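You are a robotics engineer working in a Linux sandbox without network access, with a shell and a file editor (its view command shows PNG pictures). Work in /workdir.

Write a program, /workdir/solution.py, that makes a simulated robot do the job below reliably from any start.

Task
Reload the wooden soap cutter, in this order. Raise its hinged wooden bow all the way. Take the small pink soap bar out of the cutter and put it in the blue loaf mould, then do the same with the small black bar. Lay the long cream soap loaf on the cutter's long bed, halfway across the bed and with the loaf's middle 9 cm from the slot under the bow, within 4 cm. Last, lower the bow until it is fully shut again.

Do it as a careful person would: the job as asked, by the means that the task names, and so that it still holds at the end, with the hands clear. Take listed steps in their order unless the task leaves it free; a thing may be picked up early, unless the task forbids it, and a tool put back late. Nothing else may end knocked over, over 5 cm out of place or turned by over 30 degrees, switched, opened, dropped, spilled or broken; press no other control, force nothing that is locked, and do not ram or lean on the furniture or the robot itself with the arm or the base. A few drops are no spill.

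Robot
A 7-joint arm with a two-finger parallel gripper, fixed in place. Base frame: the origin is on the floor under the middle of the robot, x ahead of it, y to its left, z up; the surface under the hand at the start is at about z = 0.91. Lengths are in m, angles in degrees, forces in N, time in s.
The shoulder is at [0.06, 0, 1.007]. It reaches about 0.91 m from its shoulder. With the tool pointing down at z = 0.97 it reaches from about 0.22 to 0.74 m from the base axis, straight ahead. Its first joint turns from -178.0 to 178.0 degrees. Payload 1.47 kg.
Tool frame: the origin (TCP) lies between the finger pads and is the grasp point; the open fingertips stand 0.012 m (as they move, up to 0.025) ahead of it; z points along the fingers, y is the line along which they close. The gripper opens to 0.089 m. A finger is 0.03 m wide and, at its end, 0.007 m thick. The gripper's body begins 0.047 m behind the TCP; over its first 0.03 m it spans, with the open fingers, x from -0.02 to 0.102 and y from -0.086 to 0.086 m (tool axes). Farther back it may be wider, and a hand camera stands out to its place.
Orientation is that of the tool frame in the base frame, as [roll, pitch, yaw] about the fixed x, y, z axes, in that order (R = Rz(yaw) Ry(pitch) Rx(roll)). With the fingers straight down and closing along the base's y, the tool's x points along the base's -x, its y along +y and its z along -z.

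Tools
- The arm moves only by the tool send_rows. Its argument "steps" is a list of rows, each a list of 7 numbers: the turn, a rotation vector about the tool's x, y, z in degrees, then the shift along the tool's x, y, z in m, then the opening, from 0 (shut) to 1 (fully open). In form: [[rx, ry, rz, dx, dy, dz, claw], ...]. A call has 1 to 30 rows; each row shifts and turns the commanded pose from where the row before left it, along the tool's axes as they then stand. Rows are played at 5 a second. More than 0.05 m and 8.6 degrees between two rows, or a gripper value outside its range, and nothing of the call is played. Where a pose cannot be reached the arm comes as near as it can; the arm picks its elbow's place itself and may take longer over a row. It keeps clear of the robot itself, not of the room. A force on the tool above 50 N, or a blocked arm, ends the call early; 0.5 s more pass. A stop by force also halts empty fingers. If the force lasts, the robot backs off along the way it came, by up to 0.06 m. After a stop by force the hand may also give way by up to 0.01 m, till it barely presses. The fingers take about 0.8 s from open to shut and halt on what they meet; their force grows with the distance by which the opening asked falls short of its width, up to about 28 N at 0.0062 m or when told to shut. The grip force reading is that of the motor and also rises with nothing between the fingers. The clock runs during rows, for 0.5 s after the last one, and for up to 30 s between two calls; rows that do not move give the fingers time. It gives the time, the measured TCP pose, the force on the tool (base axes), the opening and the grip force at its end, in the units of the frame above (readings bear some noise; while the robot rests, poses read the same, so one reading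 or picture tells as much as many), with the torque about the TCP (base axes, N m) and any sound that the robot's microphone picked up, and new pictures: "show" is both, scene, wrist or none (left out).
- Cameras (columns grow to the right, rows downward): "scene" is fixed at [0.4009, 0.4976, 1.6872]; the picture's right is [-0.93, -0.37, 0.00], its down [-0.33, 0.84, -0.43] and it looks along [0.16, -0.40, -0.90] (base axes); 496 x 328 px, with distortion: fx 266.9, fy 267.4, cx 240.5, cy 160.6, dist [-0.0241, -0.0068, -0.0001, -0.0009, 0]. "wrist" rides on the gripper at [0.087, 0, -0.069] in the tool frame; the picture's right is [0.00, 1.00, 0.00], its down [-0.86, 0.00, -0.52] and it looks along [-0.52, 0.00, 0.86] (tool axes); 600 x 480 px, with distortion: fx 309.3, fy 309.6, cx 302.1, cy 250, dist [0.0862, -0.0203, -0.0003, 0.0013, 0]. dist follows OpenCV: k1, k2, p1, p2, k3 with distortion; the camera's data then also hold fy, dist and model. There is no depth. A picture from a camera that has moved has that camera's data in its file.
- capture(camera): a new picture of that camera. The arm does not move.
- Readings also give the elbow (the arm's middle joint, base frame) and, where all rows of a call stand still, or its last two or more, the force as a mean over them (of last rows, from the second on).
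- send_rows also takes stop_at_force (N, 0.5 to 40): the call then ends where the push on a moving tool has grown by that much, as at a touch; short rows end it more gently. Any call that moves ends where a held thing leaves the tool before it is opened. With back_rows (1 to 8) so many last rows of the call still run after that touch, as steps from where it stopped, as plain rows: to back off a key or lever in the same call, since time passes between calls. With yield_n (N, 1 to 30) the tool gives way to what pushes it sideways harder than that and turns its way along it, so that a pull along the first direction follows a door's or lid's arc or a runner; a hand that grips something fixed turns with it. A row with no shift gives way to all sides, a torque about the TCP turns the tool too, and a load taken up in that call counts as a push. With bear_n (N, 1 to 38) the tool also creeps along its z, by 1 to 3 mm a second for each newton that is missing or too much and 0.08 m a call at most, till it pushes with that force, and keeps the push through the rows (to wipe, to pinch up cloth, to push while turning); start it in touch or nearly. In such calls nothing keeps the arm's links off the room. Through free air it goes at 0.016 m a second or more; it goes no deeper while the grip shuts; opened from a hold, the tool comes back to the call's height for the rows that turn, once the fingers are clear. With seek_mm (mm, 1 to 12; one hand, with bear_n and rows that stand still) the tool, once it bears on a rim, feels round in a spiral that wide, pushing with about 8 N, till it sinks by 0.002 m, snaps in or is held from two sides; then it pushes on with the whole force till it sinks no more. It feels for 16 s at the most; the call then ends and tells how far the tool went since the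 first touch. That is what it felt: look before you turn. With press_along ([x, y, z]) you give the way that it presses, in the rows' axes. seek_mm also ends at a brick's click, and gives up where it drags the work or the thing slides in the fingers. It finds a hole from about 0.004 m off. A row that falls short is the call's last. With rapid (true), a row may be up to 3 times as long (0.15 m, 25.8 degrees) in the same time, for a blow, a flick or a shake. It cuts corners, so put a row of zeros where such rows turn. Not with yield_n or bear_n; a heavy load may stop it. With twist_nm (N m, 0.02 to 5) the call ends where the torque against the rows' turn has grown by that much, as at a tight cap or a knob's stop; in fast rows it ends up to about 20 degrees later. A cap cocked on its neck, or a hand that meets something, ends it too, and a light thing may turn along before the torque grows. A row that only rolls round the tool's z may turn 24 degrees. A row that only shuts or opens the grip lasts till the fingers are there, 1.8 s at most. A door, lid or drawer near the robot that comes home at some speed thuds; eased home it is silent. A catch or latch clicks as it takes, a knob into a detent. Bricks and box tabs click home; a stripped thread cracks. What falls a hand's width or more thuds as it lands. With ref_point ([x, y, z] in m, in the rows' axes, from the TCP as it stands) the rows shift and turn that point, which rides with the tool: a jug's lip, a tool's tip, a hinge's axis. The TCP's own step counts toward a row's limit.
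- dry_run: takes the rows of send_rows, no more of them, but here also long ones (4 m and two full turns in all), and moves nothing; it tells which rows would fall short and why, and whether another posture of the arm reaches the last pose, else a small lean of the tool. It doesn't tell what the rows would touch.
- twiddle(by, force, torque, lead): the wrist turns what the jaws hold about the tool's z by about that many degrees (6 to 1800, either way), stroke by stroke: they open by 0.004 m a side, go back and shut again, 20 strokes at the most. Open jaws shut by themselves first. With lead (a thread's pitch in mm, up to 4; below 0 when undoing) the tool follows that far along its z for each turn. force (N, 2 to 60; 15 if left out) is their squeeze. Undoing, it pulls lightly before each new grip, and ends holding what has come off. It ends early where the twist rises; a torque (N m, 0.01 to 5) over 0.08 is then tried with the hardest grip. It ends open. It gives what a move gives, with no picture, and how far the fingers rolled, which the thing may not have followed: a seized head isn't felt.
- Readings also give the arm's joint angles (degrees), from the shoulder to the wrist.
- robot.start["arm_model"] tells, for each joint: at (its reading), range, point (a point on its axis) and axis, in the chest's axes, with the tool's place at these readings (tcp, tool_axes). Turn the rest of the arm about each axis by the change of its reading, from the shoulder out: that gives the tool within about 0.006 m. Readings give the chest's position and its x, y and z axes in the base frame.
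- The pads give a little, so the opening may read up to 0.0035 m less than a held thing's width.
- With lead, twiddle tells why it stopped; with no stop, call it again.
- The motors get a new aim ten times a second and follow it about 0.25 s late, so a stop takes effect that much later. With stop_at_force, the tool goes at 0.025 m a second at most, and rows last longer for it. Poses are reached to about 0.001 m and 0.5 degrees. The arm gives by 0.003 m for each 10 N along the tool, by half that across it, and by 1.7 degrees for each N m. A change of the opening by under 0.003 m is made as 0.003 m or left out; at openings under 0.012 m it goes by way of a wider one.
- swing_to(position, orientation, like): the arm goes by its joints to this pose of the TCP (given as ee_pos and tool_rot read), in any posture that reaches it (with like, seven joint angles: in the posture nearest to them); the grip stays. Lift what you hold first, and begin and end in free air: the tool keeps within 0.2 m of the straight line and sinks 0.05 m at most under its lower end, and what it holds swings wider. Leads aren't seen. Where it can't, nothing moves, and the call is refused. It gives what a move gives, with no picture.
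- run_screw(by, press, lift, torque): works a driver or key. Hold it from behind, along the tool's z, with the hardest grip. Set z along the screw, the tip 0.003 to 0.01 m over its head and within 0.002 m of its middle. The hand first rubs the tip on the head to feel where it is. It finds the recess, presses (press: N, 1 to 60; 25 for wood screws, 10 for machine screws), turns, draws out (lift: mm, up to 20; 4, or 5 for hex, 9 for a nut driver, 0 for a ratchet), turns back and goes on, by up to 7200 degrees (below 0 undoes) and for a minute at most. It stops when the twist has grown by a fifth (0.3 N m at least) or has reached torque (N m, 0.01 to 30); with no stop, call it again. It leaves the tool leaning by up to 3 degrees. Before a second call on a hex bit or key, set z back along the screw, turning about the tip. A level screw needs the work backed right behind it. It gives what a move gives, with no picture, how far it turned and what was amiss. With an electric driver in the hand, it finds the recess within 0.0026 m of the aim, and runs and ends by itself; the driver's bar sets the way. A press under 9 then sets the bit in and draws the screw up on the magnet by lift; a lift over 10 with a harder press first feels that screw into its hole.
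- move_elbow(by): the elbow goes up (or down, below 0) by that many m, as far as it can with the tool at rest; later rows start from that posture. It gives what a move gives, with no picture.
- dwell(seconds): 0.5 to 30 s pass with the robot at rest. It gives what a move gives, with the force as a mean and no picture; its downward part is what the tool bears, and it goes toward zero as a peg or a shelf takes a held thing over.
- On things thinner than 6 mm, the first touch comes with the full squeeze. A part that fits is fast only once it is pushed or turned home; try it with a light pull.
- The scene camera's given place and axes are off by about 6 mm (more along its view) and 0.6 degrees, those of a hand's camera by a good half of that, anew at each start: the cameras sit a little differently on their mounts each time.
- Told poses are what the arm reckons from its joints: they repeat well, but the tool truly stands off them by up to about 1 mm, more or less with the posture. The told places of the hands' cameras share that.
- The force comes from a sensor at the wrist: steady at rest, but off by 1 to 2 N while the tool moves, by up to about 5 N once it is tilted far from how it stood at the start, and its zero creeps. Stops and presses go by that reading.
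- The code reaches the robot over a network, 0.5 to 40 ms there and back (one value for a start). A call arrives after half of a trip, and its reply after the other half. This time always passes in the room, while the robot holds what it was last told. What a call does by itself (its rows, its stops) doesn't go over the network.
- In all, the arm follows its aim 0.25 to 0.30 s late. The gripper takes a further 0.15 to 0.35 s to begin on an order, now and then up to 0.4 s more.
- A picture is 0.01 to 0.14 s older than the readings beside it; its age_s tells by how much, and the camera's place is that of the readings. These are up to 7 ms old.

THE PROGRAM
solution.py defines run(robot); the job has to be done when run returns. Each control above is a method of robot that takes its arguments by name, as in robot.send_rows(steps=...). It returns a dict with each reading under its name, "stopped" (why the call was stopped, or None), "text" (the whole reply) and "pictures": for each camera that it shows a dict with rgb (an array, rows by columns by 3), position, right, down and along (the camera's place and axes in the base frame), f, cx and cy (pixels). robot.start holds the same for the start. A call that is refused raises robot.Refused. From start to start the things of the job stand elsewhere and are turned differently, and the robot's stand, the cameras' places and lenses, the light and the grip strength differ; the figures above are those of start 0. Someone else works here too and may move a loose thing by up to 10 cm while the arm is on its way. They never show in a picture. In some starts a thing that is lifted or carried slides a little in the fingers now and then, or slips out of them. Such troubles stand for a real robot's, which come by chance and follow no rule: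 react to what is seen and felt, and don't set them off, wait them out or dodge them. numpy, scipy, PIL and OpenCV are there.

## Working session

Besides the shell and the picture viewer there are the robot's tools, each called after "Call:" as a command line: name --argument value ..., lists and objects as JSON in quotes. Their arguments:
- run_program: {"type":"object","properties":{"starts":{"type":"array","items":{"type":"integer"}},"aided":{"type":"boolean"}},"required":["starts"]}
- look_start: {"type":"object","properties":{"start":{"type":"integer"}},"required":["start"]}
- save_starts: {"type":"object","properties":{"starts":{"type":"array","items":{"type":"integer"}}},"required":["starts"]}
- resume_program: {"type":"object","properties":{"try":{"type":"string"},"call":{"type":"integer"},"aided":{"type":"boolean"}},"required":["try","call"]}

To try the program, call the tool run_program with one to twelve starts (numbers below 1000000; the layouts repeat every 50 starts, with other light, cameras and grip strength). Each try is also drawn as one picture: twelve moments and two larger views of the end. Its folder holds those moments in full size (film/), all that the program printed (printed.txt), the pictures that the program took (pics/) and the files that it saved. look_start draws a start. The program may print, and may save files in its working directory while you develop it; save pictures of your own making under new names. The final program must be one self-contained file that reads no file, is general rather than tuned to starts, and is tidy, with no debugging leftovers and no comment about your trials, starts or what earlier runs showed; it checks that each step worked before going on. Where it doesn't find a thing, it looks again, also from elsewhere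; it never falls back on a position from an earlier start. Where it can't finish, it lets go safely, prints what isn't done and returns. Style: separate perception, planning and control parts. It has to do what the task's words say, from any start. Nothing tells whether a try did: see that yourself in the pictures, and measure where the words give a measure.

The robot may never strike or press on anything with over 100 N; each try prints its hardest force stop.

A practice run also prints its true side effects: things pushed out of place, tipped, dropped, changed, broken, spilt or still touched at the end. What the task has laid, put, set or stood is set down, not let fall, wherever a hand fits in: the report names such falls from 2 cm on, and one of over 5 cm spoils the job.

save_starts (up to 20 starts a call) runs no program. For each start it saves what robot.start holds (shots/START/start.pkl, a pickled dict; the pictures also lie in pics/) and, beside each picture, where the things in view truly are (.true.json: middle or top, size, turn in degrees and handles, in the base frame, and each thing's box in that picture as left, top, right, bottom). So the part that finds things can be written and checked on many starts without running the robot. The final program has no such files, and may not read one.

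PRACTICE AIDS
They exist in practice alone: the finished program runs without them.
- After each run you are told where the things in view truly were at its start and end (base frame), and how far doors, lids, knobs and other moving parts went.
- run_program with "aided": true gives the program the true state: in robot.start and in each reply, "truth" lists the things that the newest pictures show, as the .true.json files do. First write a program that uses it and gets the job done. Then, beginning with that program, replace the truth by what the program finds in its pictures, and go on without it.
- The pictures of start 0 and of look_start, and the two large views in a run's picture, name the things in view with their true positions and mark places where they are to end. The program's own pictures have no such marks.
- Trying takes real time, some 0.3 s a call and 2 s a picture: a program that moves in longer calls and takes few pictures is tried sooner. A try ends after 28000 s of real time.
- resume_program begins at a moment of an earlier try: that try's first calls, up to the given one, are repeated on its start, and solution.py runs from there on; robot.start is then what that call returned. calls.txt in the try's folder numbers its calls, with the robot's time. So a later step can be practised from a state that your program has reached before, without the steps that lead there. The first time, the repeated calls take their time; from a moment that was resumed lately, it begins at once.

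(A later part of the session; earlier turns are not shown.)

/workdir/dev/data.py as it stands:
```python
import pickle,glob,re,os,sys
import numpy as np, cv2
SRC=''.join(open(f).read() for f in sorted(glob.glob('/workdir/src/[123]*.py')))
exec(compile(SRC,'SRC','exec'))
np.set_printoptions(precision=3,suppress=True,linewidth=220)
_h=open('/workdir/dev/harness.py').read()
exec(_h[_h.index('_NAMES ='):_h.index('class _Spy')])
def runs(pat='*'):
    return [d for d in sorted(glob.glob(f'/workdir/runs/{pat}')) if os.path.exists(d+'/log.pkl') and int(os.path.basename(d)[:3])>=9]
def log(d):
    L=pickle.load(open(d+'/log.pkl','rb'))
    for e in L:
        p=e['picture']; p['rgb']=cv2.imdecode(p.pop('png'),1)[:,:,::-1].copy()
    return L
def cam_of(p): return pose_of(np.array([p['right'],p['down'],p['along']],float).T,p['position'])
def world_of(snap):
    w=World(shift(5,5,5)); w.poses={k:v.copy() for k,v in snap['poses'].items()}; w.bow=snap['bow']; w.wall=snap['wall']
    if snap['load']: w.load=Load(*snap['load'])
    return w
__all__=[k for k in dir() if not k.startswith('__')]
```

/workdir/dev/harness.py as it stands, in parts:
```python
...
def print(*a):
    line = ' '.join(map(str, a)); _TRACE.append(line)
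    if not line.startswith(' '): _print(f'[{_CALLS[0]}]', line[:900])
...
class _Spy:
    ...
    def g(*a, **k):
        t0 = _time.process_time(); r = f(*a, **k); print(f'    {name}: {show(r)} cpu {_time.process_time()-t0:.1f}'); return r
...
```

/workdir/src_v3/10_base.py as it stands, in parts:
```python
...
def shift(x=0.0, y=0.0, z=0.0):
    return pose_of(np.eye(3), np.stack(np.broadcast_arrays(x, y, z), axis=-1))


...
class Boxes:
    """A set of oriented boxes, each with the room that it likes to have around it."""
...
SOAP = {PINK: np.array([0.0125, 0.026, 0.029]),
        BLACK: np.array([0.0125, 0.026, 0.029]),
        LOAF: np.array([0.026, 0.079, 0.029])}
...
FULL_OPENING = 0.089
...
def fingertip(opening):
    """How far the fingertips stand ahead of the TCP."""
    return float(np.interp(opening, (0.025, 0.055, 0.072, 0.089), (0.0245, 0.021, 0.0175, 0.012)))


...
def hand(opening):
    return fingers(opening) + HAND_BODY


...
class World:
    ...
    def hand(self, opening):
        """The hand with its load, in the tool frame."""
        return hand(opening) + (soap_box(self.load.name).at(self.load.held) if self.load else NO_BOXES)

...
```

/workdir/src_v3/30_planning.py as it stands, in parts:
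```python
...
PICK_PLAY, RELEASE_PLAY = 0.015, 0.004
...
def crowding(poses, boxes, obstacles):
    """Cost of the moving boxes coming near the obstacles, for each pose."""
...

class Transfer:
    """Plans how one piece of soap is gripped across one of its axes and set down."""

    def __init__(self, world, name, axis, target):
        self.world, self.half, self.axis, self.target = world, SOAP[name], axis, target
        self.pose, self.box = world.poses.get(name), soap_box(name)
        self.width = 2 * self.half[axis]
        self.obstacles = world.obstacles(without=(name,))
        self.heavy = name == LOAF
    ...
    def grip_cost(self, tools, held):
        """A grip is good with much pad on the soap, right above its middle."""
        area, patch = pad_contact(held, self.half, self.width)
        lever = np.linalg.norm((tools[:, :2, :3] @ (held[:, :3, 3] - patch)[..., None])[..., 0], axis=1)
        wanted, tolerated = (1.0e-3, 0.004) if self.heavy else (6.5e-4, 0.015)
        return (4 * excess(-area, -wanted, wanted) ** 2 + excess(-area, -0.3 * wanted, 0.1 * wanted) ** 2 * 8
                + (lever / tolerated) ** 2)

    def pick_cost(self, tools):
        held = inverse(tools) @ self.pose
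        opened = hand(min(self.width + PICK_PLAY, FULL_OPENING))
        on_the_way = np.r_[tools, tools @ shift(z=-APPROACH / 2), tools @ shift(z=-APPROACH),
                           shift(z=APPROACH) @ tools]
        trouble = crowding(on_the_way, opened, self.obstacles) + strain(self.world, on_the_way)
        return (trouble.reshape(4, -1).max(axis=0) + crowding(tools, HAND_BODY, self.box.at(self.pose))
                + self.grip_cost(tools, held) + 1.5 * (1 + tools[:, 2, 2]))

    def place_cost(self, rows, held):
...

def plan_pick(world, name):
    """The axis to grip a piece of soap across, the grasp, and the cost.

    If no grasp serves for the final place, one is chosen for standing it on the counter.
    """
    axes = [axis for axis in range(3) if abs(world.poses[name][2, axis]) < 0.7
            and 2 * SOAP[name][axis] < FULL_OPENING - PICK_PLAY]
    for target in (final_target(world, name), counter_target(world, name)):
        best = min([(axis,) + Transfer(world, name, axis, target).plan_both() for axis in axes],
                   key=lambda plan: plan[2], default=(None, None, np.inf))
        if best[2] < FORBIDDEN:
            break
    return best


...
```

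Call:
run_program --starts '[110,126,101,107,116,122,129,137]' --aided true

```text
start 110: the program ran to its end; ended at 391 s after 188 calls; force stops 0; side effects: none; picture: runs/021_start110/film.png
truly, at the start (base frame, m): cutter bow middle [0.357, 0.343, 1.029], turned to -0.0 degrees (shut 0.0, open 68.0); pink clay soap bar middle [0.306, 0.373, 0.985], turned -135.0 degrees; silicone loaf mould middle [-0.01, 0.563, 0.945], turned -12.0 degrees; charcoal soap bar middle [0.25, 0.429, 0.985], turned -135.0 degrees; oat soap loaf middle [0.073, 0.356, 0.939], turned 137.0 degrees; soap cutter bed top [0.306, 0.373, 0.956], turned -45.0 degrees; wooden soap cutter middle [0.302, 0.392, 0.968], turned -45.0 degrees
truly, at the end (base frame, m): cutter bow middle [0.357, 0.344, 1.029], turned to -0.0 degrees (shut 0.0, open 68.0); pink clay soap bar middle [-0.045, 0.567, 0.944], turned -103.0 degrees; silicone loaf mould middle [-0.011, 0.562, 0.945], turned -13.0 degrees; charcoal soap bar middle [0.03, 0.555, 0.944], turned -105.0 degrees; oat soap loaf middle [0.288, 0.407, 0.985], turned 136.0 degrees; wooden soap cutter middle [0.302, 0.392, 0.968], turned -45.0 degrees; wing nut middle [0.42, 0.286, 0.964], turned to 0.0 degrees (shut 0.0, open 360.0); distilled water bottle cap middle [0.502, 0.629, 1.075], turned -45.0 degrees; lid middle [0.403, 0.728, 1.177], turned -45.0 degrees; caustic soda tub cap middle [0.594, 0.523, 0.99], turned -45.0 degrees; distilled water bottle middle [0.502, 0.629, 0.995], turned -45.0 degrees
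truly, parts that move: cutter bow turns from 0 (shut) to 68 (open) degrees: -0 at the start, -0 to 68 on the way, -0 at the end; wing nut turns from 0 (shut) to 360 (open) degrees: 0 at the start, 0 to 0 on the way, 0 at the end; dial turns from 0 (shut) to 355 (open) degrees: 0 at the start, 0 to 0 on the way, 0 at the end
[61] Trying again: the pink bar slipped out of the fingers.
[98] Trying again: the black bar slipped out of the fingers.
[138] Trying again: the place for the loaf is not where it was.
[188] The cutter is reloaded.

start 126: the program ran to its end; ended at 347 s after 164 calls; force stops 0; side effects: none; picture: runs/021_start126/film.png
truly, at the start (base frame, m): cutter bow middle [0.45, 0.326, 1.029], turned to -0.0 degrees (shut 0.0, open 68.0); pink clay soap bar middle [0.4, 0.356, 0.985], turned -135.0 degrees; silicone loaf mould middle [0.155, 0.672, 0.945], turned -121.0 degrees; charcoal soap bar middle [0.343, 0.412, 0.985], turned -135.0 degrees; oat soap loaf middle [0.01, 0.479, 0.939], turned -47.0 degrees; soap cutter bed top [0.4, 0.356, 0.956], turned -45.0 degrees
truly, at the end (base frame, m): cutter bow middle [0.452, 0.328, 1.029], turned to -0.0 degrees (shut 0.0, open 68.0); silicone loaf mould middle [0.155, 0.672, 0.945], turned -121.0 degrees; oat soap loaf middle [0.38, 0.392, 0.985], turned -44.0 degrees; wooden soap cutter middle [0.397, 0.376, 0.968], turned -45.0 degrees; wing nut middle [0.516, 0.271, 0.964], turned to 0.0 degrees (shut 0.0, open 360.0); distilled water bottle cap middle [0.537, 0.594, 1.075], turned -45.0 degrees; lid middle [0.438, 0.693, 1.177], turned -45.0 degrees; caustic soda tub cap middle [0.638, 0.495, 0.99], turned -45.0 degrees; distilled water bottle middle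 [0.537, 0.594, 0.995], turned -45.0 degrees; sunflower oil bottle middle [0.438, 0.693, 1.046], turned -45.0 degrees; caustic soda tub middle [0.638, 0.495, 0.952], turned -45.0 degrees
truly, parts that move: cutter bow turns from 0 (shut) to 68 (open) degrees: -0 at the start, -0 to 68 on the way, -0 at the end; wing nut turns from 0 (shut) to 360 (open) degrees: 0 at the start, 0 to 0 on the way, 0 at the end; dial turns from 0 (shut) to 355 (open) degrees: 0 at the start, 0 to 0 on the way, 0 at the end; tap lever turns from 0 (shut) to 40 (open) degrees: -0 at the start, -0 to -0 on the way, -0 at the end; tap spout turns from 0 (shut) to 60 (open) degrees: 0 at the start, 0 to 0 on the way, 0 at the end
[71] Trying again: the pink bar slipped out of the fingers.
[92] Trying again: the black bar slipped out of the fingers.
[114] Trying again: the place for the loaf is not where it was.
[164] The cutter is reloaded.

start 101: the program ran to its end; ended at 545 s after 240 calls; force stops 0; side effects: none; picture: runs/021_start101/film.png
truly, at the start (base frame, m): cutter bow middle [0.565, -0.01, 1.029], turned to -0.0 degrees (shut 0.0, open 68.0); pink clay soap bar middle [0.55, 0.047, 0.985], turned 180.0 degrees; silicone loaf mould middle [0.502, 0.433, 0.945], turned -80.0 degrees; charcoal soap bar middle [0.55, 0.127, 0.985], turned 180.0 degrees; oat soap loaf middle [0.3, 0.474, 0.939], turned -34.0 degrees; soap cutter bed top [0.55, 0.047, 0.956], turned -90.0 degrees; wing nut middle [0.569, -0.095, 0.964], turned to 0.0 degrees (shut 0.0, open 360.0); wooden soap cutter middle [0.561, 0.063, 0.968], turned -90.0 degrees; distilled water bottle cap middle [0.75, 0.09, 1.075], turned -90.0 degrees; caustic soda tub cap middle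 [0.74, -0.05, 0.99], turned -90.0 degrees; lid middle [0.75, 0.23, 1.177], turned -90.0 degrees
truly, at the end (base frame, m): cutter bow middle [0.567, -0.01, 1.029], turned to -0.0 degrees (shut 0.0, open 68.0); pink clay soap bar middle [0.493, 0.466, 0.944], turned -169.0 degrees; silicone loaf mould middle [0.505, 0.433, 0.945], turned -78.0 degrees; charcoal soap bar middle [0.515, 0.395, 0.941], turned -168.0 degrees; oat soap loaf middle [0.561, 0.089, 0.985], turned 90.0 degrees; soap cutter bed top [0.552, 0.046, 0.956], turned -90.0 degrees; wooden soap cutter middle [0.562, 0.063, 0.968], turned -90.0 degrees; distilled water bottle cap middle [0.75, 0.09, 1.075], turned -90.0 degrees; lid middle [0.75, 0.23, 1.177], turned -90.0 degrees; wing nut middle [0.572, -0.095, 0.964], turned to 0.0 degrees (shut 0.0, open 360.0); caustic soda tub cap middle [0.74, -0.05, 0.99], turned -90.0 degrees; distilled water bottle middle [0.75, 0.09, 0.995], turned -90.0 degrees; sunflower oil bottle middle [0.75, 0.23, 1.046], turned -90.0 degrees; caustic soda tub middle [0.74, -0.05, 0.952], turned -90.0 degrees; lid middle [0.75, 0.37, 1.191], turned -90.0 degrees; olive oil bottle middle [0.75, 0.37, 1.054], turned -90.0 degrees
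truly, parts that move: cutter bow turns from 0 (shut) to 68 (open) degrees: -0 at the start, -0 to 68 on the way, -0 at the end; wing nut turns from 0 (shut) to 360 (open) degrees: 0 at the start, 0 to 0 on the way, 0 at the end; dial turns from 0 (shut) to 355 (open) degrees: 0 at the start, 0 to 0 on the way, 0 at the end
[62] Trying again: the pink bar slipped out of the fingers.
[73] Trying again: the fingers met something on their way to the pink bar.
[129] Trying again: the black bar slipped out of the fingers.
[161] Trying again: the loaf is not where it was.
[178] Trying again: the loaf slipped out of the fingers.
[240] The cutter is reloaded.

start 107: the program ran to its end; ended at 450 s after 207 calls; force stops 0; side effects: none; picture: runs/021_start107/film.png
truly, at the start (base frame, m): cutter bow middle [0.531, -0.01, 1.029], turned to -0.0 degrees (shut 0.0, open 68.0); pink clay soap bar middle [0.516, 0.047, 0.985], turned 180.0 degrees; silicone loaf mould middle [0.574, 0.395, 0.945], turned 82.0 degrees; charcoal soap bar middle [0.516, 0.127, 0.985], turned 180.0 degrees; oat soap loaf middle [0.273, 0.166, 0.939], turned 105.0 degrees; soap cutter bed top [0.516, 0.047, 0.956], turned -90.0 degrees; wooden soap cutter middle [0.527, 0.063, 0.968], turned -90.0 degrees; wing nut middle [0.535, -0.095, 0.964], turned to 0.0 degrees (shut 0.0, open 360.0); distilled water bottle cap middle [0.75, 0.09, 1.075], turned -90.0 degrees; lid middle [0.75, 0.23, 1.177], turned -90.0 degrees
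truly, at the end (base frame, m): cutter bow middle [0.531, -0.009, 1.029], turned to -0.0 degrees (shut 0.0, open 68.0); pink clay soap bar middle [0.58, 0.43, 0.944], turned 173.0 degrees; silicone loaf mould middle [0.574, 0.395, 0.945], turned 82.0 degrees; charcoal soap bar middle [0.567, 0.36, 0.944], turned 173.0 degrees; oat soap loaf middle [0.527, 0.084, 0.985], turned -91.0 degrees; wooden soap cutter middle [0.527, 0.064, 0.968], turned -90.0 degrees; wing nut middle [0.535, -0.095, 0.964], turned to 0.0 degrees (shut 0.0, open 360.0); distilled water bottle cap middle [0.75, 0.09, 1.075], turned -90.0 degrees; lid middle [0.75, 0.23, 1.177], turned -90.0 degrees; distilled water bottle middle [0.75, 0.09, 0.995], turned -90.0 degrees; caustic soda tub cap middle [0.74, -0.05, 0.99], turned -90.0 degrees; sunflower oil bottle middle [0.75, 0.23, 1.046], turned -90.0 degrees; caustic soda tub middle [0.74, -0.05, 0.952], turned -90.0 degrees; lid middle [0.75, 0.37, 1.191], turned -90.0 degrees
truly, parts that move: cutter bow turns from 0 (shut) to 68 (open) degrees: -0 at the start, -0 to 68 on the way, -0 at the end; wing nut turns from 0 (shut) to 360 (open) degrees: 0 at the start, 0 to 0 on the way, 0 at the end; dial turns from 0 (shut) to 355 (open) degrees: 0 at the start, 0 to 0 on the way, 0 at the end; tap lever turns from 0 (shut) to 40 (open) degrees: -0 at the start, -0 to -0 on the way, -0 at the end; tap spout turns from 0 (shut) to 60 (open) degrees: 0 at the start, 0 to 0 on the way, 0 at the end
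[61] Trying again: the pink bar slipped out of the fingers.
[98] Trying again: the black bar slipped out of the fingers.
[107] Trying again: the black bar is not where it was.
[145] Trying again: the loaf slipped out of the fingers.
[207] The cutter is reloaded.

start 116: the program ran to its end; ended at 480 s after 222 calls; force stops 0; side effects: none; picture: runs/021_start116/film.png
truly, at the start (base frame, m): cutter bow middle [0.381, 0.297, 1.029], turned to -0.0 degrees (shut 0.0, open 68.0); pink clay soap bar middle [0.33, 0.326, 0.985], turned -135.0 degrees; silicone loaf mould middle [0.209, 0.651, 0.945], turned 8.0 degrees; charcoal soap bar middle [0.274, 0.383, 0.985], turned -135.0 degrees; oat soap loaf middle [0.09, 0.502, 0.939], turned -145.0 degrees; soap cutter bed top [0.33, 0.326, 0.956], turned -45.0 degrees; wing nut middle [0.444, 0.239, 0.964], turned to 0.0 degrees (shut 0.0, open 360.0); wooden soap cutter middle [0.326, 0.345, 0.968], turned -45.0 degrees
truly, at the end (base frame, m): cutter bow middle [0.381, 0.297, 1.029], turned to -0.0 degrees (shut 0.0, open 68.0); pink clay soap bar middle [0.246, 0.657, 0.944], turned -83.0 degrees; silicone loaf mould middle [0.211, 0.651, 0.945], turned 7.0 degrees; charcoal soap bar middle [0.171, 0.641, 0.944], turned -83.0 degrees; oat soap loaf middle [0.31, 0.362, 0.985], turned -46.0 degrees; wooden soap cutter middle [0.326, 0.345, 0.968], turned -45.0 degrees; wing nut middle [0.444, 0.239, 0.964], turned to 0.0 degrees (shut 0.0, open 360.0); distilled water bottle cap middle [0.537, 0.594, 1.075], turned -45.0 degrees; lid middle [0.438, 0.693, 1.177], turned -45.0 degrees
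truly, parts that move: cutter bow turns from 0 (shut) to 68 (open) degrees: -0 at the start, -0 to 68 on the way, -0 at the end; wing nut turns from 0 (shut) to 360 (open) degrees: 0 at the start, 0 to 0 on the way, 0 at the end; dial turns from 0 (shut) to 355 (open) degrees: 0 at the start, 0 to 0 on the way, 0 at the end
[58] Trying again: the pink bar slipped out of the fingers.
[95] Trying again: the black bar slipped out of the fingers.
[109] Trying again: the black bar slipped out of the fingers.
[148] Trying again: the loaf slipped out of the fingers.
[158] Trying again: the loaf is not where it was.
[222] The cutter is reloaded.

start 122: the program ran to its end; ended at 521 s after 226 calls; force stops 0; side effects: none; picture: runs/021_start122/film.png
truly, at the start (base frame, m): cutter bow middle [0.549, 0.074, 1.029], turned to -0.0 degrees (shut 0.0, open 68.0); pink clay soap bar middle [0.534, 0.13, 0.985], turned -180.0 degrees; silicone loaf mould middle [0.584, 0.507, 0.947], turned -71.0 degrees; charcoal soap bar middle [0.534, 0.21, 0.985], turned -180.0 degrees; oat soap loaf middle [0.36, 0.519, 0.941], turned 53.0 degrees; wing nut middle [0.553, -0.012, 0.964], turned to 0.0 degrees (shut 0.0, open 360.0); wooden soap cutter middle [0.545, 0.146, 0.968], turned -90.0 degrees
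truly, at the end (base frame, m): cutter bow middle [0.549, 0.074, 1.029], turned to -0.0 degrees (shut 0.0, open 68.0); pink clay soap bar middle [0.569, 0.55, 0.946], turned -167.0 degrees; silicone loaf mould middle [0.585, 0.507, 0.947], turned -71.0 degrees; charcoal soap bar middle [0.597, 0.474, 0.945], turned -160.0 degrees; oat soap loaf middle [0.544, 0.17, 0.985], turned 90.0 degrees; wooden soap cutter middle [0.545, 0.147, 0.968], turned -90.0 degrees; wing nut middle [0.553, -0.012, 0.964], turned to 0.0 degrees (shut 0.0, open 360.0); distilled water bottle cap middle [0.8, 0.14, 1.075], turned -90.0 degrees; lid middle [0.8, 0.28, 1.177], turned -90.0 degrees; distilled water bottle middle [0.8, 0.14, 0.995], turned -90.0 degrees; caustic soda tub cap middle [0.79, 0.0, 0.99], turned -90.0 degrees; sunflower oil bottle middle [0.8, 0.28, 1.046], turned -90.0 degrees; lid middle [0.8, 0.42, 1.191], turned -90.0 degrees; caustic soda tub middle [0.79, 0.0, 0.952], turned -90.0 degrees
truly, parts that move: cutter bow turns from 0 (shut) to 68 (open) degrees: -0 at the start, -0 to 68 on the way, -0 at the end; wing nut turns from 0 (shut) to 360 (open) degrees: 0 at the start, 0 to 0 on the way, 0 at the end; dial turns from 0 (shut) to 355 (open) degrees: 0 at the start, 0 to 0 on the way, 0 at the end
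[61] Trying again: the pink bar slipped out of the fingers.
[79] Trying again: the pink bar met something on its way down.
[84] Trying again: the pink bar met something on its way down.
[89] Trying again: the pink bar met something on its way down.
[94] Trying again: the pink bar met something on its way down.
[121] Trying again: the black bar slipped out of the fingers.
[226] The cutter is reloaded.

start 129: the program ran to its end; ended at 930 s after 401 calls; force stops 0; side effects: none; picture: runs/021_start129/film.png
truly, at the start (base frame, m): cutter bow middle [0.485, 0.362, 1.029], turned to -0.0 degrees (shut 0.0, open 68.0); pink clay soap bar middle [0.435, 0.391, 0.985], turned -135.0 degrees; silicone loaf mould middle [0.201, 0.671, 0.945], turned -73.0 degrees; charcoal soap bar middle [0.378, 0.448, 0.985], turned -135.0 degrees; oat soap loaf middle [0.039, 0.578, 0.939], turned 9.0 degrees; soap cutter bed top [0.435, 0.391, 0.956], turned -45.0 degrees; wing nut middle [0.549, 0.304, 0.964], turned to 0.0 degrees (shut 0.0, open 360.0)
truly, at the end (base frame, m): cutter bow middle [0.576, 0.453, 1.06], turned to 66.4 degrees (shut 0.0, open 68.0); pink clay soap bar middle [0.209, 0.67, 0.941], turned -160.0 degrees; silicone loaf mould middle [0.201, 0.671, 0.945], turned -73.0 degrees; charcoal soap bar middle [0.302, 0.276, 0.939], turned -129.0 degrees; oat soap loaf middle [0.039, 0.578, 0.939], turned 9.0 degrees; soap cutter bed top [0.438, 0.393, 0.956], turned -44.0 degrees; wing nut middle [0.553, 0.307, 0.964], turned to 0.0 degrees (shut 0.0, open 360.0); wooden soap cutter middle [0.434, 0.412, 0.968], turned -44.0 degrees
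truly, parts that move: cutter bow turns from 0 (shut) to 68 (open) degrees: -0 at the start, -0 to 66.4 on the way, 66.4 at the end; wing nut turns from 0 (shut) to 360 (open) degrees: 0 at the start, 0 to 0 on the way, 0 at the end; dial turns from 0 (shut) to 355 (open) degrees: 0 at the start, 0 to 0 on the way, 0 at the end
[67] Trying again: the pink bar slipped out of the fingers.
[87] Trying again: the black bar slipped out of the fingers.
[177] Trying again: the black bar does not stay in its place.
[259] Trying again: the black bar does not stay in its place.
[277] Trying again: the black bar met something on its way down.
[279] Trying again: the black bar slipped out of the fingers.
[302] Trying again: the black bar slipped out of the fingers.
[395] Trying again: the black bar does not stay in its place.
[396] Stopped, as the black bar does not stay in its place. Not done: move the black bar to the mould; move the loaf to the cutter; shut the bow.

start 137: the program ran to its end; ended at 444 s after 201 calls; force stops 0; side effects: none; picture: runs/021_start137/film.png
truly, at the start (base frame, m): cutter bow middle [0.445, -0.012, 1.029], turned to -0.0 degrees (shut 0.0, open 68.0); pink clay soap bar middle [0.429, 0.046, 0.985], turned -179.0 degrees; silicone loaf mould middle [0.638, 0.418, 0.945], turned 111.0 degrees; charcoal soap bar middle [0.428, 0.126, 0.985], turned -180.0 degrees; oat soap loaf middle [0.319, 0.345, 0.939], turned 139.0 degrees; soap cutter bed top [0.429, 0.044, 0.956], turned -89.0 degrees; wooden soap cutter middle [0.44, 0.061, 0.968], turned -89.0 degrees
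truly, at the end (base frame, m): cutter bow middle [0.449, -0.012, 1.029], turned to -0.0 degrees (shut 0.0, open 68.0); pink clay soap bar middle [0.625, 0.45, 0.944], turned -159.0 degrees; silicone loaf mould middle [0.638, 0.418, 0.945], turned 111.0 degrees; charcoal soap bar middle [0.652, 0.382, 0.944], turned -167.0 degrees; oat soap loaf middle [0.442, 0.084, 0.985], turned -89.0 degrees; wooden soap cutter middle [0.443, 0.061, 0.968], turned -88.0 degrees; wing nut middle [0.456, -0.097, 0.964], turned to 0.0 degrees (shut 0.0, open 360.0); distilled water bottle cap middle [0.75, 0.09, 1.075], turned -90.0 degrees; lid middle [0.75, 0.23, 1.177], turned -90.0 degrees; caustic soda tub cap middle [0.74, -0.05, 0.99], turned -90.0 degrees; distilled water bottle middle [0.75, 0.09, 0.995], turned -90.0 degrees; sunflower oil bottle middle [0.75, 0.23, 1.046], turned -90.0 degrees
truly, parts that move: cutter bow turns from 0 (shut) to 68 (open) degrees: -0 at the start, -0 to 68 on the way, -0 at the end; wing nut turns from 0 (shut) to 360 (open) degrees: 0 at the start, 0 to 0 on the way, 0 at the end; dial turns from 0 (shut) to 355 (open) degrees: 0 at the start, 0 to 0 on the way, 0 at the end
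[63] Trying again: the pink bar slipped out of the fingers.
[100] Trying again: the black bar slipped out of the fingers.
[139] Trying again: the loaf slipped out of the fingers.
[201] The cutter is reloaded.
```

```bash
cd /workdir; cat dev/tr.sh; dev/tr.sh 021_start129 84 130 230
```

```text
#!/bin/bash
# tr.sh run from to
awk -v a=$2 -v b=$3 '{n=$1+0; if(n>0) c=n; if(c>=a && c<=b) print}' /workdir/runs/$1/trace.txt | grep -v "plan_route.*cost 0\.\| _stand_still<grip" | sed 's/the force on the tool changed.*//; s/ cpu 0.0//' | cut -c1-${4:-260}
    84 see wrist in pick_up want None: held err [ 1. -1.  0.] bow 66.3/66.4 cpu 0.4
    plan_set_down: row [ 0.      0.     -0.112  -0.0645  0.      0.      0.    ] cost 0.0 tilt 1 z 0.9474 open 0.0400 parked True cpu 1.0
  85 t180.6 _dropping<set_down<move_soap n4 p[0.3847, 0.3597, 1.0219] F[-0.1, 0.6, -0.7] w0.025 q[35, 1, 13, 106, 0, 72, -88] e[0.1, 0.04, 1.3] 
  86 t181.8 grip<_dropping<set_down n1 p[0.3847, 0.3597, 1.0217] F[-0.1, 0.3, 0.3] w0.0367 q[35, 1, 13, 107, 0, 72, -88] e[0.1, 0.04, 1.3] mean force: [-0.14, 0.35, 0.03]
  87 t183.1 grip<_dropping<set_down n1 p[0.3847, 0.3597, 1.0217] F[-0.2, 0.4, 0.3] w0.0 q[35, 1, 13, 107, 0, 72, -88] e[0.1, 0.04, 1.3] mean force: [-0.16, 0.36, 0.32]
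  DROP black bar at 4/8
Trying again: the black bar slipped out of the fingers.
  88 t184.2 grip<get_clear<persist n1 p[0.3847, 0.3596, 1.0217] F[-0.1, 0.5, 0.4] w0.0148 q[35, 1, 13, 107, 0, 72, -88] e[0.1, 0.04, 1.3] mean force: [-0.14, 0.36, 0.31]
  89 t186.4 slide<get_clear<persist n8 p[0.3848, 0.3596, 1.0702] F[-0.1, 0.2, 0.1] w0.0148 q[34, 1, 13, 99, 0, 80, -88] e[0.1, 0.04, 1.3] 
  90 t189.4 travel<_dropping<inspect n12 p[0.2219, 0.6226, 1.1109] F[-0.6, 0.2, -0.2] w0.0148 q[58, 24, 18, 69, 4, 73, -37] e[0.13, 0.15, 1.26] 
    91 see wrist in inspect want mould: loaf[1 0 -0 -0d] mould[1 1 0 0d] pink bar[0 1 0 0d] bow 66.3/66.4 cpu 0.5
  92 t194.0 travel<_dropping<inspect n14 p[0.3908, 0.301, 1.0942] F[-0.4, 0.2, -0.5] w0.0148 q[31, -14, 2, 115, 19, 71, -68] e[0.04, -0.01, 1.3] 
    93 see wrist in inspect want black bar: black bar[0 0 -0 -0d] bow 66.3/66.4 cpu 1.3
    plan_pick: axis 1 cost 0.0 tilt 0 cpu 8.7
  94 t206.3 grip<pick_up<move_soap n1 p[0.3907, 0.3015, 1.0941] F[-0.4, 0.2, -0.5] w0.0667 q[31, -14, 2, 115, 19, 71, -68] e[0.04, -0.01, 1.3] mean force: [-0.4, 0.1, -0.47]
  95 t209.4 travel<_dropping<approach n12 p[0.3802, 0.3568, 1.0157] F[0.0, 0.2, 0.3] w0.0667 q[33, 0, 16, 108, 0, 71, 3] e[0.1, 0.04, 1.3] 
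    96 see wrist in approach want black bar: black bar[1 -0 -0 1d] bow 66.3/66.4 cpu 1.0
  97 t212.1 slide<reach_for<pick_up n2 p[0.3826, 0.3561, 1.0118] F[0.0, 0.3, 0.2] w0.0667 q[32, 0, 15, 109, 0, 70, 1] e[0.1, 0.04, 1.3] 
  98 t215.7 feel_towards<reach_for<pick_up n14 p[0.3813, 0.3567, 0.956] F[-0.1, 0.3, 0.0] w0.0667 q[33, 3, 16, 116, -1, 62, 2] e[0.11, 0.05, 1.3] 
  99 t217.3 grip<reach_for<pick_up n1 p[0.3812, 0.3567, 0.9562] F[0.0, 0.1, 0.4] w0.0523 q[33, 3, 16, 116, -1, 62, 2] e[0.11, 0.05, 1.3] mean force: [-0.02, 0.12, 0.32]
  100 t219.2 slide<pick_up<move_soap n7 p[0.381, 0.3565, 1.0162] F[-0.1, 0.0, -0.8] w0.0523 q[32, 0, 16, 108, 0, 71, 1] e[0.1, 0.04, 1.3] 
    101 see wrist in pick_up want None: held err [-1. -1. -1.] bow 66.3/66.4 cpu 0.5
    plan_set_down: row [ 0.      0.0056 -0.1256  1.3357  0.      0.      0.    ] cost 0.0 tilt 1 z 0.9561 open 0.0670 parked True cpu 1.1
  102 t224.0 travel<_dropping<set_down n6 p[0.381, 0.2621, 0.9964] F[0.0, 0.4, -0.3] w0.0523 q[28, -12, 10, 125, 2, 66, -10] e[0.04, 0.0, 1.3] 
    103 see wrist in set_down want mould: held err [-1. -1. -0.] bow 66.3/66.4 cpu 0.3
    plan_set_down: row [ 0.      0.0056 -0.1256  1.3373  0.      0.      0.    ] cost 0.0 tilt 1 z 0.9556 open 0.0670 parked True cpu 0.2
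  104 t226.2 slide<set_down<move_soap n2 p[0.3802, 0.2623, 0.9956] F[0.0, -0.1, -0.4] w0.0523 q[28, -13, 10, 126, 2, 66, -10] e[0.04, 0.0, 1.3] 
  105 t229.5 feel_towards<lower<set_down n15 p[0.3805, 0.263, 0.9564] F[0.1, 0.3, 0.6] w0.0523 q[28, -11, 10, 130, 3, 59, -10] e[0.05, 0.01, 1.3] stopped in row 13: 
  106 t230.6 grip<lower<set_down n1 p[0.3805, 0.263, 0.9564] F[-0.2, 0.2, 0.3] w0.0671 q[28, -11, 10, 130, 2, 59, -10] e[0.05, 0.01, 1.3] mean force: [-0.06, 0.17, 0.37]
  107 t232.4 slide<lower<set_down n6 p[0.38, 0.263, 0.995] F[0.0, 0.2, 0.1] w0.0671 q[28, -12, 10, 125, 3, 66, -10] e[0.04, 0.0, 1.3] 
  108 t236.4 travel<_dropping<inspect n17 p[0.1712, 0.6305, 1.1052] F[-0.1, 0.1, -0.3] w0.0671 q[61, 24, 31, 70, -23, 75, 39] e[0.12, 0.16, 1.26] 
    109 see wrist in inspect want mould: loaf[1 0 -0 -0d] mould[2 0 -0 0d] pink bar[1 0 0 0d] bow 66.3/66.4 cpu 0.5
  110 t241.7 travel<_dropping<inspect n17 p[0.3484, 0.2204, 1.097] F[-0.3, 0.1, -0.2] w0.0671 q[30, -36, 3, 132, 8, 67, -22] e[-0.05, -0.06, 1.27] 
    111 see wrist in inspect want black bar: black bar[1 0 -0 0d] bow 66.3/66.4 cpu 1.4
    plan_pick: axis 0 cost 0.0 tilt 0 cpu 8.6
  112 t253.4 grip<pick_up<move_soap n1 p[0.3486, 0.2209, 1.0971] F[-0.3, 0.0, -0.2] w0.0406 q[30, -36, 3, 132, 8, 68, -22] e[-0.05, -0.06, 1.28] mean force: [-0.31, -0.01, -0.27]
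  113 t257.8 travel<_dropping<approach n19 p[0.3868, 0.2685, 1.0316] F[0.4, 0.1, 0.1] w0.0406 q[11, -12, 26, 118, 6, 73, 79] e[0.04, 0.02, 1.3] 
    114 see wrist in approach want black bar: black bar[1 -1 -0 1d] bow 66.3/66.4 cpu 1.0
  115 t260.5 slide<reach_for<pick_up n2 p[0.3852, 0.2664, 1.0255] F[0.0, 0.1, 0.0] w0.0406 q[11, -12, 25, 119, 6, 72, 78] e[0.04, 0.02, 1.3] 
  116 t264.1 feel_towards<reach_for<pick_up n14 p[0.3858, 0.2668, 0.9696] F[0.1, 0.2, 0.2] w0.0406 q[12, -10, 26, 126, 5, 63, 78] e[0.05, 0.02, 1.3] 
  117 t265.4 grip<reach_for<pick_up n1 p[0.3858, 0.2668, 0.9696] F[-0.2, 0.3, 0.3] w0.025 q[12, -10, 26, 126, 5, 63, 78] e[0.05, 0.02, 1.3] mean force: [-0.03, 0.15, 0.17]
  118 t267.6 slide<pick_up<move_soap n8 p[0.3859, 0.267, 1.0303] F[0.3, -0.1, -0.9] w0.025 q[11, -12, 25, 118, 6, 73, 78] e[0.04, 0.02, 1.3] 
    119 see wrist in pick_up want None: held err [-1.  1. -1.] bow 66.3/66.4 cpu 0.3
    plan_set_down: row [ 0.      0.0085 -0.1146  0.8287  0.      0.      0.    ] cost 0.0 tilt 0 z 0.9697 open 0.0400 parked True cpu 1.0
  120 t270.7 travel<_dropping<set_down n3 p[0.379, 0.274, 1.0092] F[-0.1, 0.3, -0.7] w0.025 q[12, -12, 26, 122, 6, 69, 79] e[0.04, 0.02, 1.3] 
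    121 see wrist in set_down want mould: held err [-0.  1. -1.] bow 66.3/66.4 cpu 0.4
    plan_set_down: row [ 0.      0.0085 -0.1146  0.8303  0.      0.      0.    ] cost 0.0 tilt 0 z 0.9697 open 0.0400 parked True cpu 0.2
  122 t273.1 slide<set_down<move_soap n2 p[0.3793, 0.2739, 1.0093] F[-0.3, 0.2, -0.8] w0.025 q[12, -12, 26, 122, 6, 69, 79] e[0.04, 0.02, 1.3] 
  123 t276.7 feel_towards<lower<set_down n15 p[0.3802, 0.2744, 0.97] F[-0.3, 0.1, 0.8] w0.025 q[12, -11, 27, 127, 5, 62, 80] e[0.05, 0.02, 1.3] stopped in row 15: 
  124 t277.8 grip<lower<set_down n1 p[0.3802, 0.2744, 0.9699] F[-0.3, 0.2, 0.3] w0.0402 q[12, -11, 27, 127, 5, 62, 80] e[0.05, 0.02, 1.3] mean force: [-0.22, 0.12, 0.18]
  125 t279.6 slide<lower<set_down n6 p[0.3796, 0.2748, 1.01] F[-0.2, 0.1, 0.0] w0.0402 q[12, -12, 26, 122, 6, 69, 80] e[0.04, 0.02, 1.3] 
  126 t283.6 travel<_dropping<inspect n17 p[0.1481, 0.6333, 1.1023] F[-0.2, 0.2, -0.4] w0.0402 q[59, 32, 45, 63, -37, 86, 66] e[0.12, 0.18, 1.24] 
  127 t284.5 inspect<is_in_place<move_soap n0 p[0.1479, 0.6334, 1.1028] F[-0.2, 0.1, -0.3] w0.0402 q[64, 30, 37, 63, -32, 84, 64] e[0.11, 0.18, 1.24] out of reach, approached as far as the arm can: row 1
    128 see wrist in inspect want mould: loaf[1 0 -0 -0d] mould[1 0 -0 0d] pink bar[1 0 0 0d] bow 66.3/66.4 cpu 0.5
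  129 t289.7 travel<_dropping<inspect n17 p[0.3228, 0.2378, 1.0986] F[-0.1, 0.0, -0.3] w0.0402 q[33, -38, 8, 134, 4, 67, 6] e[-0.06, -0.07, 1.27] 
    130 see wrist in inspect want black bar: black bar[1 1 -0 -0d] bow 66.3/66.4 cpu 1.0
    plan_pick: axis 0 cost 0.0 tilt 0 cpu 8.3
```

```bash
cd /workdir; dev/tr.sh 021_start122 68 104 230
```

```text
  68 t153.2 grip<pick_up<move_soap n1 p[0.5129, 0.2036, 1.1319] F[0.3, 0.2, 0.1] w0.0668 q[22, -17, 5, 118, -10, 52, 24] e[0.02, -0.01, 1.3] mean force: [0.21, 0.06, 0.09]
  69 t154.8 travel<_dropping<approach n5 p[0.5286, 0.2043, 1.0682] F[0.0, 0.1, -0.1] w0.0668 q[19, -13, 8, 125, -16, 42, 34] e[0.04, 0.0, 1.3] 
    70 see wrist in approach want pink bar: black bar[-0 -1 -2 -0d] cutter[0 1 -1 0d] pink bar[0 -0 -0 0d] bow 67.9/68.0 cpu 0.6
  71 t157.2 slide<reach_for<pick_up n2 p[0.5303, 0.2043, 1.0636] F[0.2, -0.1, 0.1] w0.0668 q[19, -13, 7, 126, -16, 41, 34] e[0.04, 0.0, 1.3] 
  72 t160.9 feel_towards<reach_for<pick_up n14 p[0.558, 0.2052, 1.0152] F[0.3, 0.0, 0.1] w0.0668 q[18, -6, 7, 126, -20, 33, 36] e[0.08, 0.01, 1.3] 
  73 t162.9 grip<reach_for<pick_up n1 p[0.558, 0.2055, 1.0157] F[0.1, 0.0, 0.2] w0.052 q[18, -6, 7, 126, -19, 33, 36] e[0.08, 0.01, 1.3] mean force: [0.23, 0.08, 0.23]
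      TRUTH moved charcoal soap bar [0.533, 0.205, 0.985] 179.0 -> {'name': 'charcoal soap bar', 'centre': [0.532, 0.206, 1.045], 'size': [0.025, 0.052, 0.058], 'yaw': 179.0, 'tilt': 0, 'foot_top_z': [1.016, 1.074]}
  74 t165.1 slide<pick_up<move_soap n8 p[0.5581, 0.2063, 1.0757] F[0.4, 0.2, -1.8] w0.052 q[18, -8, 7, 119, -16, 43, 32] e[0.07, 0.01, 1.3] 
    75 see wrist in pick_up want None: held err [-0.  0. -2.] bow 67.9/68.0 cpu 0.3
    plan_set_down: row [ 0.      0.0012  0.0355  0.      0.     -0.3877  0.    ] cost 0.9 tilt 30 z 0.9776 open 0.0560 parked False cpu 0.4
      TRUTH moved charcoal soap bar [0.532, 0.206, 1.045] 179.0 -> {'name': 'charcoal soap bar', 'centre': [0.546, 0.533, 1.045], 'size': [0.025, 0.052, 0.058], 'yaw': -164.0, 'tilt': 0, 'foot_top_z': [1.016, 1.074]}
  76 t170.4 travel<_dropping<set_down n14 p[0.5701, 0.54, 1.0755] F[0.2, 0.2, -1.4] w0.052 q[42, 38, 16, 57, -30, 62, 42] e[0.21, 0.16, 1.21] 
    77 see wrist in set_down want mould: mould[0 0 1 0d] held err [-0.  0. -1.] bow 67.9/68.0 cpu 0.5
    plan_set_down: row [ 0.      0.002   0.0355  0.2135  0.     -0.4762  0.    ] cost 0.7 tilt 30 z 0.9765 open 0.0560 parked False cpu 0.2
  78 t172.9 slide<set_down<move_soap n2 p[0.5705, 0.5397, 1.0759] F[0.2, 0.0, -1.5] w0.052 q[42, 39, 16, 55, -29, 64, 41] e[0.22, 0.16, 1.2] 
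      TRUTH moved charcoal soap bar [0.546, 0.532, 1.045] -164.0 -> {'name': 'charcoal soap bar', 'centre': [0.544, 0.531, 1.01], 'size': [0.025, 0.052, 0.058], 'yaw': -163.0, 'tilt': 6, 'foot_top_z': [0.98, 1.04]}
  79 t175.6 feel_towards<lower<set_down n25 p[0.5708, 0.5401, 1.0391] F[0.1, 0.2, -1.4] w0.052 q[41, 38, 16, 63, -30, 57, 43] e[0.22, 0.15, 1.21] stopped in row 9: 
Trying again: the pink bar met something on its way down.
      TRUTH moved charcoal soap bar [0.544, 0.531, 1.01] -163.0 -> {'name': 'charcoal soap bar', 'centre': [0.516, 0.522, 1.062], 'size': [0.025, 0.052, 0.058], 'yaw': -164.0, 'tilt': 5, 'foot_top_z': [1.032, 1.092]}
  80 t178.0 slide<get_clear<persist n9 p[0.5421, 0.5299, 1.0914] F[0.2, 0.1, -1.5] w0.052 q[42, 31, 16, 65, -29, 62, 43] e[0.2, 0.14, 1.23] 
    plan_set_down: row [ 0.      0.0011  0.0373  3.9541 -0.0069 -1.1     0.    ] cost 3.8 tilt 31 z 0.9766 open 0.0560 parked False cpu 0.6
    plan_route: rows 18 cost 1.8 cpu 0.7
      TRUTH moved charcoal soap bar [0.516, 0.522, 1.062] -164.0 -> {'name': 'charcoal soap bar', 'centre': [0.544, 0.532, 1.046], 'size': [0.025, 0.052, 0.058], 'yaw': -160.0, 'tilt': 4, 'foot_top_z': [1.016, 1.075]}
  81 t183.5 travel<_dropping<set_down n18 p[0.5694, 0.5419, 1.0754] F[0.4, 0.1, -1.5] w0.052 q[41, 37, 16, 59, -27, 60, 37] e[0.21, 0.15, 1.21] 
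    82 see wrist in set_down want mould: mould[0 0 1 0d] held err [ 1. -0. -1.] bow 67.9/68.0 cpu 0.6
    plan_set_down: row [ 0.      0.0014  0.0373  4.1387 -0.0069 -0.864   0.    ] cost 3.7 tilt 30 z 0.9764 open 0.0560 parked False cpu 0.3
  83 t186.2 slide<set_down<move_soap n2 p[0.5698, 0.5408, 1.0759] F[0.3, 0.0, -1.5] w0.052 q[41, 37, 16, 59, -27, 60, 37] e[0.21, 0.15, 1.21] 
      TRUTH moved charcoal soap bar [0.544, 0.531, 1.046] -160.0 -> {'name': 'charcoal soap bar', 'centre': [0.541, 0.53, 1.01], 'size': [0.025, 0.052, 0.058], 'yaw': -160.0, 'tilt': 11, 'foot_top_z': [0.979, 1.041]}
  84 t188.9 feel_towards<lower<set_down n25 p[0.5692, 0.541, 1.0378] F[0.2, -0.1, -0.9] w0.052 q[40, 36, 15, 67, -28, 53, 40] e[0.21, 0.15, 1.21] stopped in row 9: 
Trying again: the pink bar met something on its way down.
      TRUTH moved charcoal soap bar [0.541, 0.53, 1.01] -160.0 -> {'name': 'charcoal soap bar', 'centre': [0.513, 0.519, 1.062], 'size': [0.025, 0.052, 0.058], 'yaw': -160.0, 'tilt': 10, 'foot_top_z': [1.031, 1.093]}
  85 t191.3 slide<get_clear<persist n9 p[0.5412, 0.5293, 1.0899] F[0.4, 0.2, -1.5] w0.052 q[41, 29, 16, 68, -27, 58, 39] e[0.19, 0.13, 1.24] 
    plan_set_down: row [ 0.      0.0014  0.0377 -5.5097  1.6832 -0.9785  0.    ] cost 6.2 tilt 30 z 0.9772 open 0.0560 parked False cpu 0.4
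    plan_route: rows 20 cost 1.9 cpu 0.6
      TRUTH moved charcoal soap bar [0.513, 0.519, 1.062] -160.0 -> {'name': 'charcoal soap bar', 'centre': [0.539, 0.536, 1.049], 'size': [0.025, 0.052, 0.058], 'yaw': -169.0, 'tilt': 11, 'foot_top_z': [1.017, 1.08]}
  86 t197.0 travel<_dropping<set_down n20 p[0.5687, 0.5409, 1.0766] F[-0.1, -0.2, -1.3] w0.052 q[41, 39, 19, 55, -33, 65, 49] e[0.22, 0.16, 1.2] 
    87 see wrist in set_down want mould: mould[0 0 1 0d] held err [ 1. -0. -0.] bow 67.9/68.0 cpu 0.6
    plan_set_down: row [ 0.      0.0019  0.0377 -5.3137  1.6525 -1.1445  0.    ] cost 6.2 tilt 31 z 0.9767 open 0.0560 parked False cpu 0.3
  88 t199.7 slide<set_down<move_soap n2 p[0.5689, 0.5408, 1.0762] F[0.3, 0.5, -1.3] w0.052 q[41, 39, 19, 56, -33, 64, 49] e[0.22, 0.16, 1.2] 
      TRUTH moved charcoal soap bar [0.539, 0.535, 1.048] -169.0 -> {'name': 'charcoal soap bar', 'centre': [0.537, 0.535, 1.012], 'size': [0.025, 0.052, 0.058], 'yaw': -169.0, 'tilt': 18, 'foot_top_z': [0.98, 1.044]}
  89 t202.4 feel_towards<lower<set_down n25 p[0.5694, 0.5416, 1.0375] F[0.3, 0.3, -1.1] w0.052 q[40, 38, 18, 63, -34, 58, 52] e[0.22, 0.15, 1.21] stopped in row 9: 
Trying again: the pink bar met something on its way down.
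      TRUTH moved charcoal soap bar [0.537, 0.535, 1.012] -169.0 -> {'name': 'charcoal soap bar', 'centre': [0.508, 0.528, 1.063], 'size': [0.025, 0.052, 0.058], 'yaw': -169.0, 'tilt': 15, 'foot_top_z': [1.031, 1.095]}
  90 t204.8 slide<get_clear<persist n9 p[0.5397, 0.5334, 1.0897] F[0.2, 0.1, -1.7] w0.052 q[41, 32, 19, 65, -33, 62, 52] e[0.2, 0.14, 1.23] 
    plan_set_down: row [ 0.     -0.0028  0.0401  9.8544  7.6906  2.1533  0.    ] cost 7.6 tilt 28 z 0.9793 open 0.0560 parked False cpu 0.6
    plan_route: rows 20 cost 1.8 cpu 0.7
      TRUTH moved charcoal soap bar [0.508, 0.528, 1.063] -169.0 -> {'name': 'charcoal soap bar', 'centre': [0.538, 0.527, 1.053], 'size': [0.025, 0.052, 0.058], 'yaw': -152.0, 'tilt': 17, 'foot_top_z': [1.018, 1.087]}
  91 t210.9 travel<_dropping<set_down n20 p[0.5689, 0.5389, 1.0777] F[0.2, 0.2, -1.7] w0.052 q[40, 35, 11, 62, -10, 56, 24] e[0.21, 0.14, 1.22] 
    92 see wrist in set_down want mould: mould[0 0 1 0d] held err [-0. -1. -0.] bow 67.9/68.0 cpu 0.6
    plan_set_down: row [ 0.     -0.0025  0.04   10.0391  7.9228  2.4323  0.    ] cost 7.4 tilt 28 z 0.9795 open 0.0560 parked False cpu 0.2
  93 t213.5 slide<set_down<move_soap n2 p[0.5689, 0.5389, 1.0795] F[0.3, 0.1, -1.4] w0.052 q[40, 35, 11, 61, -10, 56, 24] e[0.21, 0.14, 1.22] 
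      TRUTH moved charcoal soap bar [0.538, 0.527, 1.054] -152.0 -> {'name': 'charcoal soap bar', 'centre': [0.535, 0.526, 1.015], 'size': [0.025, 0.052, 0.058], 'yaw': -150.0, 'tilt': 24, 'foot_top_z': [0.98, 1.05]}
  94 t216.3 feel_towards<lower<set_down n25 p[0.5679, 0.5392, 1.0377] F[0.0, 0.4, -1.1] w0.052 q[39, 34, 11, 70, -10, 49, 25] e[0.21, 0.14, 1.22] stopped in row 9: 
Trying again: the pink bar met something on its way down.
      TRUTH moved charcoal soap bar [0.535, 0.526, 1.015] -150.0 -> {'name': 'charcoal soap bar', 'centre': [0.516, 0.507, 1.068], 'size': [0.025, 0.052, 0.058], 'yaw': -151.0, 'tilt': 22, 'foot_top_z': [1.033, 1.103]}
  95 t218.7 slide<get_clear<persist n9 p[0.5478, 0.5192, 1.091] F[0.1, 0.3, -1.7] w0.052 q[39, 27, 12, 71, -9, 54, 25] e[0.19, 0.12, 1.24] 
    plan_set_down: row [ 0.      0.0001  0.0398 -6.0379  9.8937  2.9802  0.    ] cost 9.5 tilt 28 z 0.9802 open 0.0560 parked False cpu 0.7
    plan_route: rows 21 cost 1.9 cpu 0.8
      TRUTH moved charcoal soap bar [0.516, 0.507, 1.068] -151.0 -> {'name': 'charcoal soap bar', 'centre': [0.536, 0.537, 1.056], 'size': [0.025, 0.052, 0.058], 'yaw': -167.0, 'tilt': 22, 'foot_top_z': [1.02, 1.091]}
  96 t225.0 travel<_dropping<set_down n21 p[0.5709, 0.5392, 1.0795] F[-0.1, 0.1, -1.3] w0.052 q[38, 37, 19, 59, -23, 60, 47] e[0.22, 0.15, 1.21] 
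    97 see wrist in set_down want mould: mould[1 0 1 0d] held err [ 1. -1. -1.] bow 67.9/68.0 cpu 0.5
    plan_set_down: row [ 0.      0.0002  0.0397 -6.0379  9.8937  2.8578  0.    ] cost 9.2 tilt 29 z 0.9806 open 0.0560 parked False cpu 0.3
  98 t227.7 slide<set_down<move_soap n2 p[0.5709, 0.5387, 1.0795] F[0.3, 0.0, -1.2] w0.052 q[38, 37, 19, 59, -23, 60, 47] e[0.22, 0.14, 1.21] 
      TRUTH moved charcoal soap bar [0.537, 0.536, 1.056] -167.0 -> {'name': 'charcoal soap bar', 'centre': [0.505, 0.541, 0.939], 'size': [0.025, 0.052, 0.058], 'yaw': 171.0, 'tilt': 0, 'foot_top_z': [0.91, 0.968]}
  99 t233.7 feel_towards<lower<set_down n25 p[0.5705, 0.54, 0.9813] F[0.3, 0.5, 0.5] w0.052 q[37, 37, 17, 74, -25, 44, 52] e[0.23, 0.14, 1.21] stopped in row 25: 
  100 t234.9 grip<lower<set_down n1 p[0.5704, 0.5402, 0.9816] F[0.4, 0.9, 0.8] w0.056 q[37, 37, 17, 74, -25, 45, 52] e[0.23, 0.14, 1.21] mean force: [0.4, 0.61, 0.55]
  101 t238.3 slide<lower<set_down n14 p[0.5709, 0.5401, 1.0793] F[0.3, 0.1, -0.1] w0.056 q[39, 37, 18, 58, -22, 60, 47] e[0.22, 0.15, 1.21] 
    plan_route: rows 20 cost 1.9 cpu 0.8
  102 t243.9 travel<_dropping<inspect n20 p[0.5197, 0.477, 1.1065] F[-0.2, -0.3, -0.4] w0.056 q[36, 27, 18, 65, -16, 73, 34] e[0.19, 0.12, 1.25] 
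    103 see wrist in inspect want mould: loaf[0 -1 -2 -0d] mould[-0 0 1 0d] pink bar[1 1 -2 -0d] bow 67.9/68.0 cpu 1.8
  104 t247.8 travel<_dropping<inspect n3 p[0.518, 0.4773, 1.1076] F[0.3, 0.0, 0.3] w0.056 q[36, 27, 18, 64, -16, 74, 34] e[0.19, 0.12, 1.25] 
```

```bash
cd /workdir; python3 - <<'EOF'
p='src/30_planning.py'; s=open(p).read()
old="""        opened = hand(min(self.width + PICK_PLAY, FULL_OPENING))
"""
new="""        opened = hand(min(self.width + PICK_PLAY, FULL_OPENING))
        swept = Boxes(shift(z=fingertip(self.width) - 0.022), (0.015, self.width / 2, 0.018))
"""
assert old in s; s=s.replace(old,new)
old="""                + self.grip_cost(tools, held) + 1.5 * (1 + tools[:, 2, 2]))
"""
new="""                + crowding(tools, swept, self.obstacles) + self.grip_cost(tools, held)
                + 1.5 * (1 + tools[:, 2, 2]))
"""
assert old in s; s=s.replace(old,new)
open(p,'w').write(s)
EOF
cd dev; cat > swept.py <<'EOF'
from data import *
import time
new=Transfer.pick_cost
src=open('/workdir/src_v3/30_planning.py').read(); ns=dict(globals()); exec(src[src.index('class Transfer'):src.index('def plan_pick')],ns); old=ns['Transfer'].pick_cost
for run,calls in (('021_start122',None),('019_start55',None),('019_start83',None)):
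    L=log(runs(run)[0])
    for a,b in zip(L,L[1:]):
        if b['who']=='approach' and b['wanted'] in SOAP:
            w=world_of(a['after']); out=''
            for f in (old,new):
                Transfer.pick_cost=f; t=time.process_time(); ax,g,c=plan_pick(w,b['wanted']); out+=f' | axis {ax} cost {c:.2f} {g[:3,3]} cpu {time.process_time()-t:.1f}'
            print(run,b['call'],b['wanted'],out,flush=True)
EOF
python3 swept.py
```

```text
021_start122 53 pink bar  | axis 1 cost 1.18 [0.531 0.13  1.014] cpu 4.6 | axis 1 cost 1.18 [0.531 0.13  1.014] cpu 4.9
021_start122 70 pink bar  | axis 1 cost 1.80 [0.558 0.206 1.016] cpu 4.2 | axis 1 cost 1.78 [0.568 0.206 1.012] cpu 4.4
021_start122 113 black bar  | axis 1 cost 2.39 [0.491 0.542 0.97 ] cpu 4.2 | axis 1 cost 2.39 [0.491 0.542 0.97 ] cpu 4.1
021_start122 130 black bar  | axis 1 cost 0.40 [0.488 0.528 0.967] cpu 5.2 | axis 1 cost 0.40 [0.488 0.528 0.967] cpu 3.6
021_start122 150 loaf  | axis 0 cost 0.21 [0.36  0.518 0.947] cpu 0.8 | axis 0 cost 0.21 [0.36  0.518 0.947] cpu 0.8
021_start122 171 loaf  | axis 0 cost 0.21 [0.544 0.211 1.01 ] cpu 0.8 | axis 0 cost 0.21 [0.544 0.211 1.01 ] cpu 0.8
019_start55 49 pink bar  | axis 1 cost 6.12 [0.283 0.468 1.023] cpu 3.8 | axis 1 cost 6.12 [0.283 0.468 1.023] cpu 3.3
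019_start55 72 black bar  | axis 1 cost 2.87 [0.226 0.525 1.021] cpu 3.9 | axis 1 cost 2.87 [0.226 0.525 1.021] cpu 3.9
019_start55 93 loaf  | axis 0 cost 0.56 [0.026 0.687 0.958] cpu 0.7 | axis 0 cost 0.56 [0.026 0.687 0.958] cpu 0.8
019_start83 49 pink bar  | axis 0 cost 22.16 [0.286 0.539 1.023] cpu 3.8 | axis 0 cost 22.16 [0.286 0.539 1.023] cpu 4.1
019_start83 62 pink bar  | axis 0 cost 23.26 [0.279 0.547 1.022] cpu 3.9 | axis 0 cost 22.68 [0.278 0.547 1.023] cpu 3.9
019_start83 85 black bar  | axis 0 cost 15.28 [0.249 0.577 1.023] cpu 4.7 | axis 0 cost 15.28 [0.249 0.577 1.023] cpu 3.9
019_start83 105 loaf  | axis 0 cost 0.55 [0.049 0.674 0.952] cpu 0.7 | axis 0 cost 0.55 [0.049 0.674 0.952] cpu 0.7
```

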